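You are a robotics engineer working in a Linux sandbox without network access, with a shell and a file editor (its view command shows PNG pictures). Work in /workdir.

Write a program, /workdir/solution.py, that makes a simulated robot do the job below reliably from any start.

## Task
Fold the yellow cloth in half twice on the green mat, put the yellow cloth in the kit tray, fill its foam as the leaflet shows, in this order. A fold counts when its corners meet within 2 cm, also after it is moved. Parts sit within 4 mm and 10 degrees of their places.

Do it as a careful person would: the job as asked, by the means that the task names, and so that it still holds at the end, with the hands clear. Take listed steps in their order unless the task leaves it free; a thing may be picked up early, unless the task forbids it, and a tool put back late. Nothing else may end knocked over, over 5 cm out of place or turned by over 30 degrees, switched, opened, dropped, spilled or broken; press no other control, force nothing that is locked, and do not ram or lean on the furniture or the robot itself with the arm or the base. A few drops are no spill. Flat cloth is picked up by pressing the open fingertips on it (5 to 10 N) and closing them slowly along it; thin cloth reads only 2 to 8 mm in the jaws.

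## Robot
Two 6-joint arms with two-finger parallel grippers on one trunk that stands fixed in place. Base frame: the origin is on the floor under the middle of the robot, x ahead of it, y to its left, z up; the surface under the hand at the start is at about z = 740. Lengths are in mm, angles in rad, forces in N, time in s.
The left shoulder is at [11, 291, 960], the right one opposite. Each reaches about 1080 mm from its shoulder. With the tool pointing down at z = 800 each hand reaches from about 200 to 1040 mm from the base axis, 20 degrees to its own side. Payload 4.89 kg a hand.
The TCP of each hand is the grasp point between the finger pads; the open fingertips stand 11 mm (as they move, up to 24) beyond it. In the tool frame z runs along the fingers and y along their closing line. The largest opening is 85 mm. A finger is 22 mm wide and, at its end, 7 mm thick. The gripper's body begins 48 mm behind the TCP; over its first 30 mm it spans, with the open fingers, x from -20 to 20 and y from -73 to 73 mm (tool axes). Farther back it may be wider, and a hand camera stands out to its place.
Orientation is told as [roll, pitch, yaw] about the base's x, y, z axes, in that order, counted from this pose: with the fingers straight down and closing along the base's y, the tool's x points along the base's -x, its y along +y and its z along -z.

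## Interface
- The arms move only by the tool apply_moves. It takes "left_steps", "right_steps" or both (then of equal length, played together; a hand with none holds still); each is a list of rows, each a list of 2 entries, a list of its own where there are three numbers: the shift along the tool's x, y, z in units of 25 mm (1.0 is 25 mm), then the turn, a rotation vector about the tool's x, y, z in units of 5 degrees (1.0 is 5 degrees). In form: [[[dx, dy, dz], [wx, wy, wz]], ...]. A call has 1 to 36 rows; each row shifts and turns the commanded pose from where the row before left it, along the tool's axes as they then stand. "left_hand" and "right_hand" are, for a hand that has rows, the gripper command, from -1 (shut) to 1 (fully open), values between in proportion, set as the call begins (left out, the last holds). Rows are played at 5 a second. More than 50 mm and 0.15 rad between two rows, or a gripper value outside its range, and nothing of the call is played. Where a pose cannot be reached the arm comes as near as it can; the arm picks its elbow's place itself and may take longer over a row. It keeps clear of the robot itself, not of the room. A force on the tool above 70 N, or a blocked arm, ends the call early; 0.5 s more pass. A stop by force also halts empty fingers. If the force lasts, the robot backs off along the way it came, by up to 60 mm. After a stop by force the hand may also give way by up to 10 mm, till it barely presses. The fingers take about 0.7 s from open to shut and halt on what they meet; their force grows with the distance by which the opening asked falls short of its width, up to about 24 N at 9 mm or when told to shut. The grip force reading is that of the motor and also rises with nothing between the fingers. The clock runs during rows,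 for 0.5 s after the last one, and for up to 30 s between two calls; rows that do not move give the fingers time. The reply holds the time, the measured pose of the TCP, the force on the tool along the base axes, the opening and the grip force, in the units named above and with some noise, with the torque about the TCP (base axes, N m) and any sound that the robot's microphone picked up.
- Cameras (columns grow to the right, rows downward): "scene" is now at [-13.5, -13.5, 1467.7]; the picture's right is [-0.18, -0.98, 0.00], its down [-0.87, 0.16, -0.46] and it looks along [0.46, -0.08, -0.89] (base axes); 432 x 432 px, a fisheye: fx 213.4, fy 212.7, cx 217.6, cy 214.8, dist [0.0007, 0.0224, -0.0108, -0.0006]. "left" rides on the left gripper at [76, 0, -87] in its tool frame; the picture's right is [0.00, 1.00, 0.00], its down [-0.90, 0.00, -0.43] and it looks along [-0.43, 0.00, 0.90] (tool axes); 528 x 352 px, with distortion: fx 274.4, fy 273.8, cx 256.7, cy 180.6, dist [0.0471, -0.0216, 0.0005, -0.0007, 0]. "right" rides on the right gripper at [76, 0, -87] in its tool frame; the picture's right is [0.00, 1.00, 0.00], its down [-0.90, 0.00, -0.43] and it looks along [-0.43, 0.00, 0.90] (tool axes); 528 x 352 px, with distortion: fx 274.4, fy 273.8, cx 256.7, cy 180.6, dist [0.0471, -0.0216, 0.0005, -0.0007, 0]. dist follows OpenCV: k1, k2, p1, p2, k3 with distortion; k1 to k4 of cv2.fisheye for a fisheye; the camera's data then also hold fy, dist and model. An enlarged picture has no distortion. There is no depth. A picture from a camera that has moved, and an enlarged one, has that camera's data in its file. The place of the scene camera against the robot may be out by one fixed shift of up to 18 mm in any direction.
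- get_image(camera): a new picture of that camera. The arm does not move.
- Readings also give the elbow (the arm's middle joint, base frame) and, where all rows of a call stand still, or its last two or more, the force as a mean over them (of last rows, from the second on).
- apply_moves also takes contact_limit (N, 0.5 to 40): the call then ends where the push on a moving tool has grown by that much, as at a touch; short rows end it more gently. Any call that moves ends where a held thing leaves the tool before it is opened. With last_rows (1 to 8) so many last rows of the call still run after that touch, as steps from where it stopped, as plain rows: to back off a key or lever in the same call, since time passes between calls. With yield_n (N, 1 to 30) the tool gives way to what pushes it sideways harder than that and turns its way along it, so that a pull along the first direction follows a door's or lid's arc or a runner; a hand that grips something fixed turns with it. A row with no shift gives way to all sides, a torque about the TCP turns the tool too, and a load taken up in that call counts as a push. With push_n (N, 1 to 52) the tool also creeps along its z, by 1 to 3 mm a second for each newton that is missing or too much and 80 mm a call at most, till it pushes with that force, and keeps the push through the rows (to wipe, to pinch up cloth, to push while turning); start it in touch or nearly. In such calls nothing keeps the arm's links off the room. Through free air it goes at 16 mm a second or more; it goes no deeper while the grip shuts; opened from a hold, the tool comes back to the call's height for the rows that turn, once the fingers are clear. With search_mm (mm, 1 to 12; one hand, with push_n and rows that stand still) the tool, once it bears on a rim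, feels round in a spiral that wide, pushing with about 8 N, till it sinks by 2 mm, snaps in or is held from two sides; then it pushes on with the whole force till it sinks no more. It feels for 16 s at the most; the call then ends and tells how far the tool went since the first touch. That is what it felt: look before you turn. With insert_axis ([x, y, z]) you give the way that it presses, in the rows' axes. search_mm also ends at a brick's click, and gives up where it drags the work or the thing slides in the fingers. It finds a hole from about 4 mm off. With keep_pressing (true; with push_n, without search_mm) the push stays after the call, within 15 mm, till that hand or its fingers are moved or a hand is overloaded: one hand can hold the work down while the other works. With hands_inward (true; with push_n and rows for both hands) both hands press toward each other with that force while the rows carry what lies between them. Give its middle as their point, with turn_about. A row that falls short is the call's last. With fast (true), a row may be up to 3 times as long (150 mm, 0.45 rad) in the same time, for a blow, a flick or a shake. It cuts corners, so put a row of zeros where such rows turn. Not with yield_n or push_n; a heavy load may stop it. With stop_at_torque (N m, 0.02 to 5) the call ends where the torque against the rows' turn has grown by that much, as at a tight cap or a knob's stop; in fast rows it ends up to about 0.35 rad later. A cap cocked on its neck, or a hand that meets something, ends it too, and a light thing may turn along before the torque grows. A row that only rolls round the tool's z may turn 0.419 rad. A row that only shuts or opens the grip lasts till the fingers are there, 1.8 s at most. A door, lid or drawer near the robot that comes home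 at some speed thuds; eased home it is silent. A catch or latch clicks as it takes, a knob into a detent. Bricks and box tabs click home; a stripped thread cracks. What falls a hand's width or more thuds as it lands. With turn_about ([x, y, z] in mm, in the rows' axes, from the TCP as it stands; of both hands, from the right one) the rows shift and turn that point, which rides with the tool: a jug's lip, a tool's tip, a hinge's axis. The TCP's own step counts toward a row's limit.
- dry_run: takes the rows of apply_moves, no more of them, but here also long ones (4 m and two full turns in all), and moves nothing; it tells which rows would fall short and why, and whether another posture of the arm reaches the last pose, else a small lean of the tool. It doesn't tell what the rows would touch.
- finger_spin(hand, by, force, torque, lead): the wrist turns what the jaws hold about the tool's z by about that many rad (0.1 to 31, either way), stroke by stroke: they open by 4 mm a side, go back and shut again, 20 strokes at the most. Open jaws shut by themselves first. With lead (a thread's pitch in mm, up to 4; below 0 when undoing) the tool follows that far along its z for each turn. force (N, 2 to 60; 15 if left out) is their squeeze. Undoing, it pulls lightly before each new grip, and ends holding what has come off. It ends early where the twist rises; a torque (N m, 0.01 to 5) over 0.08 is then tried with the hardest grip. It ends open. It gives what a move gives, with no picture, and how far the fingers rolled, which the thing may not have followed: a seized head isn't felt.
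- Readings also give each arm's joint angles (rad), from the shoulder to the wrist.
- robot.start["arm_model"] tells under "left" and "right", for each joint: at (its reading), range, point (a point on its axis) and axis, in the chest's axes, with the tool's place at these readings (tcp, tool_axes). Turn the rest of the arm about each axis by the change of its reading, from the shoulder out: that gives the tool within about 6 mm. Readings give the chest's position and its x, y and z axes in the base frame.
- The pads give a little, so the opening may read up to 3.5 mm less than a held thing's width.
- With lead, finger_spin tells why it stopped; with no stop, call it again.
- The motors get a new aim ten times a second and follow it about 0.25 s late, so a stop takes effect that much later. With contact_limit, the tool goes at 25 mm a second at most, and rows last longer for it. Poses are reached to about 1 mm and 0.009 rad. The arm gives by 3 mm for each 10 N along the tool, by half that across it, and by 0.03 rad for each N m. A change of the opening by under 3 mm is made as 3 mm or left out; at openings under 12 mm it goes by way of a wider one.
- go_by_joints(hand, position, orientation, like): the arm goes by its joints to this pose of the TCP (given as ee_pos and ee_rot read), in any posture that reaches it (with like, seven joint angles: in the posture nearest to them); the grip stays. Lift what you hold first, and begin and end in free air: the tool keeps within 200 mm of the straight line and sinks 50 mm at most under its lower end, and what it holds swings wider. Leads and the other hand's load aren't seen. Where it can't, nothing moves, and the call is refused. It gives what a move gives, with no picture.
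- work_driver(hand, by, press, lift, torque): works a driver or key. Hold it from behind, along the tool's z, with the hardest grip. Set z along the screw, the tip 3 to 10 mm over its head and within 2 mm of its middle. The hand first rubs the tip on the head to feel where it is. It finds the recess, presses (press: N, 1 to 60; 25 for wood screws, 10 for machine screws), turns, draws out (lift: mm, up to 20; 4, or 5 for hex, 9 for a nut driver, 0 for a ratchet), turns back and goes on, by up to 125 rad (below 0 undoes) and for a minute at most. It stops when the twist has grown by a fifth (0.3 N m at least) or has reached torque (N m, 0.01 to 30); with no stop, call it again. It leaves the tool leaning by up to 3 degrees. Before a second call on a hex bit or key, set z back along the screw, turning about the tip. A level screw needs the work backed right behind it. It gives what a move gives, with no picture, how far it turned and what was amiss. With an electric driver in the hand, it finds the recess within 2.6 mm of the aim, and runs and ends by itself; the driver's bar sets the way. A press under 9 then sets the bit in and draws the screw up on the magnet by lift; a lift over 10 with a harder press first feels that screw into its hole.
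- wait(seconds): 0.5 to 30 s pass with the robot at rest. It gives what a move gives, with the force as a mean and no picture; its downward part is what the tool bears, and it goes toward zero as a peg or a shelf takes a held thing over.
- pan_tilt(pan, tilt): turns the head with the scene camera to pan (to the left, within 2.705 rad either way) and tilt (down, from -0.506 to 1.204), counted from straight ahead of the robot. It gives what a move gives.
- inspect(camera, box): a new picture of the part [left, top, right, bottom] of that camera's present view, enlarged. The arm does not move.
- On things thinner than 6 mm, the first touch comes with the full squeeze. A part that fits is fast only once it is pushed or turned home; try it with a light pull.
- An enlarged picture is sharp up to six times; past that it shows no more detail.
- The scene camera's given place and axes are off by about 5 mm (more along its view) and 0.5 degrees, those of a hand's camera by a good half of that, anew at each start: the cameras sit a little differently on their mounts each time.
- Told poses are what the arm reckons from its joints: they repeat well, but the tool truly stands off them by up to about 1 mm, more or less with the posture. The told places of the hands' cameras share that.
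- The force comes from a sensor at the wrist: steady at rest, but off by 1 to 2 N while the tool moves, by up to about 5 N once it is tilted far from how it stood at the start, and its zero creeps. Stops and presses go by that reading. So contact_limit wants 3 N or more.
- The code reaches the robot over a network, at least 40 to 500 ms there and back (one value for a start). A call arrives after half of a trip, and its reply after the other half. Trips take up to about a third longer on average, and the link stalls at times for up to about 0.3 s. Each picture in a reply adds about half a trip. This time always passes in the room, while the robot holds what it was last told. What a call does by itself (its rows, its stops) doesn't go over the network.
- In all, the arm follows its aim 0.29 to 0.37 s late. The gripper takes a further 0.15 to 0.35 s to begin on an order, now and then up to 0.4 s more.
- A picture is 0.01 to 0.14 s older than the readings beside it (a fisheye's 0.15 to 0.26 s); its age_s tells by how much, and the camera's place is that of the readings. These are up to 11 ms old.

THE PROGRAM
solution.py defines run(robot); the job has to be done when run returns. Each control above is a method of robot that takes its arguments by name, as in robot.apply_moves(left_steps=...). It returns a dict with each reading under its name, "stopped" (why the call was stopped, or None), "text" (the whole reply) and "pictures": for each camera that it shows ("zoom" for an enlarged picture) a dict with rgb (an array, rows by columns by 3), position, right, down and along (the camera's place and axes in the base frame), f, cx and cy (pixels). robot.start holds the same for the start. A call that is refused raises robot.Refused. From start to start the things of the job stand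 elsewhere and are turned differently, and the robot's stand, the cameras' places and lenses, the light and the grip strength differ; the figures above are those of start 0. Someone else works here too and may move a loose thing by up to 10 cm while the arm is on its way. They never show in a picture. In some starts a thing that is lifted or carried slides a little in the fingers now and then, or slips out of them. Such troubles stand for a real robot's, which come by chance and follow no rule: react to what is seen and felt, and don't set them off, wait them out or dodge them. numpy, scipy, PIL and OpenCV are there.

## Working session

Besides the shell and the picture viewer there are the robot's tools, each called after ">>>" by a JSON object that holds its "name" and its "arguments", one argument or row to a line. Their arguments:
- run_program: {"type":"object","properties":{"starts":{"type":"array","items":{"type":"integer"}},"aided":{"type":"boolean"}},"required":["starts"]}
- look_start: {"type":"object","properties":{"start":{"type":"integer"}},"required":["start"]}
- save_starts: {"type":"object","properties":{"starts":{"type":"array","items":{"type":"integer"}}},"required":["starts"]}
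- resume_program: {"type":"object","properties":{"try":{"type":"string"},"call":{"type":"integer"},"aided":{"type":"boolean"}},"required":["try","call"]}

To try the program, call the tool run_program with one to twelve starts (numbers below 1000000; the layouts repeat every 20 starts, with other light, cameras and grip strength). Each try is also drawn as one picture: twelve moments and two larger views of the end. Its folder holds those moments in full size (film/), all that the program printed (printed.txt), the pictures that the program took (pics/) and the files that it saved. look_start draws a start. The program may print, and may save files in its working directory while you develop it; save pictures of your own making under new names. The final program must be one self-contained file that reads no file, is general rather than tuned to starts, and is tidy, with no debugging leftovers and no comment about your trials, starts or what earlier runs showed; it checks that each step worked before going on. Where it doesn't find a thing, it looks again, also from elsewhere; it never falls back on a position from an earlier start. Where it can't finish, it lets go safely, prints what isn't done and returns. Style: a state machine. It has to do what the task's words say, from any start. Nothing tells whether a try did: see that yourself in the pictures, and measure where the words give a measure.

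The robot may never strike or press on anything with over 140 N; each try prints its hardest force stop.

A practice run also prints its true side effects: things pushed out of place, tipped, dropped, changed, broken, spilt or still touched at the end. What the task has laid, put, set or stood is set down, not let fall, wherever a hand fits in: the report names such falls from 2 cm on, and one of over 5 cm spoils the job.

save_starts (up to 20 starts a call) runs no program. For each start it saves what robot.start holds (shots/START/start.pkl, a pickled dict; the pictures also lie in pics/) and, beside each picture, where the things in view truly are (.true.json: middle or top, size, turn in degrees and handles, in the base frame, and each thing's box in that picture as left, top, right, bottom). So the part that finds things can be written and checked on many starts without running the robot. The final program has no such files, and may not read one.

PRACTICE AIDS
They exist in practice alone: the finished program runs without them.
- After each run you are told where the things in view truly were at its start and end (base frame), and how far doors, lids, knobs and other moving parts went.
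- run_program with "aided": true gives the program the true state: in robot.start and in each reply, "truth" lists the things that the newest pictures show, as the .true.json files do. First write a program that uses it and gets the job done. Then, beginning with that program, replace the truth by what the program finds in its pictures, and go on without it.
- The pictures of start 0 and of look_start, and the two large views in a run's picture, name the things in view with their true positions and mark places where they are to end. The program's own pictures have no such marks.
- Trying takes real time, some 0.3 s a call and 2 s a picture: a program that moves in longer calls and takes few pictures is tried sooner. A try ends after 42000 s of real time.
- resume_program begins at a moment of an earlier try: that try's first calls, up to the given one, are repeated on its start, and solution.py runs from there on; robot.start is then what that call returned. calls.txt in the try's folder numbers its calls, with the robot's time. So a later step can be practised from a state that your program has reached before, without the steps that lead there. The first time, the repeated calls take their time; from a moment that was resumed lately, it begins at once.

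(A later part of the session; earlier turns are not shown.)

```bash
cd /workdir && cmp solution.py runs/219_start223/solution.py && python3 -c "import solution; print('solution.py is the file of the last run;', solution.run)"
```

```text
solution.py is the file of the last run; <function run at 0x7f2b5ece28e0>
```

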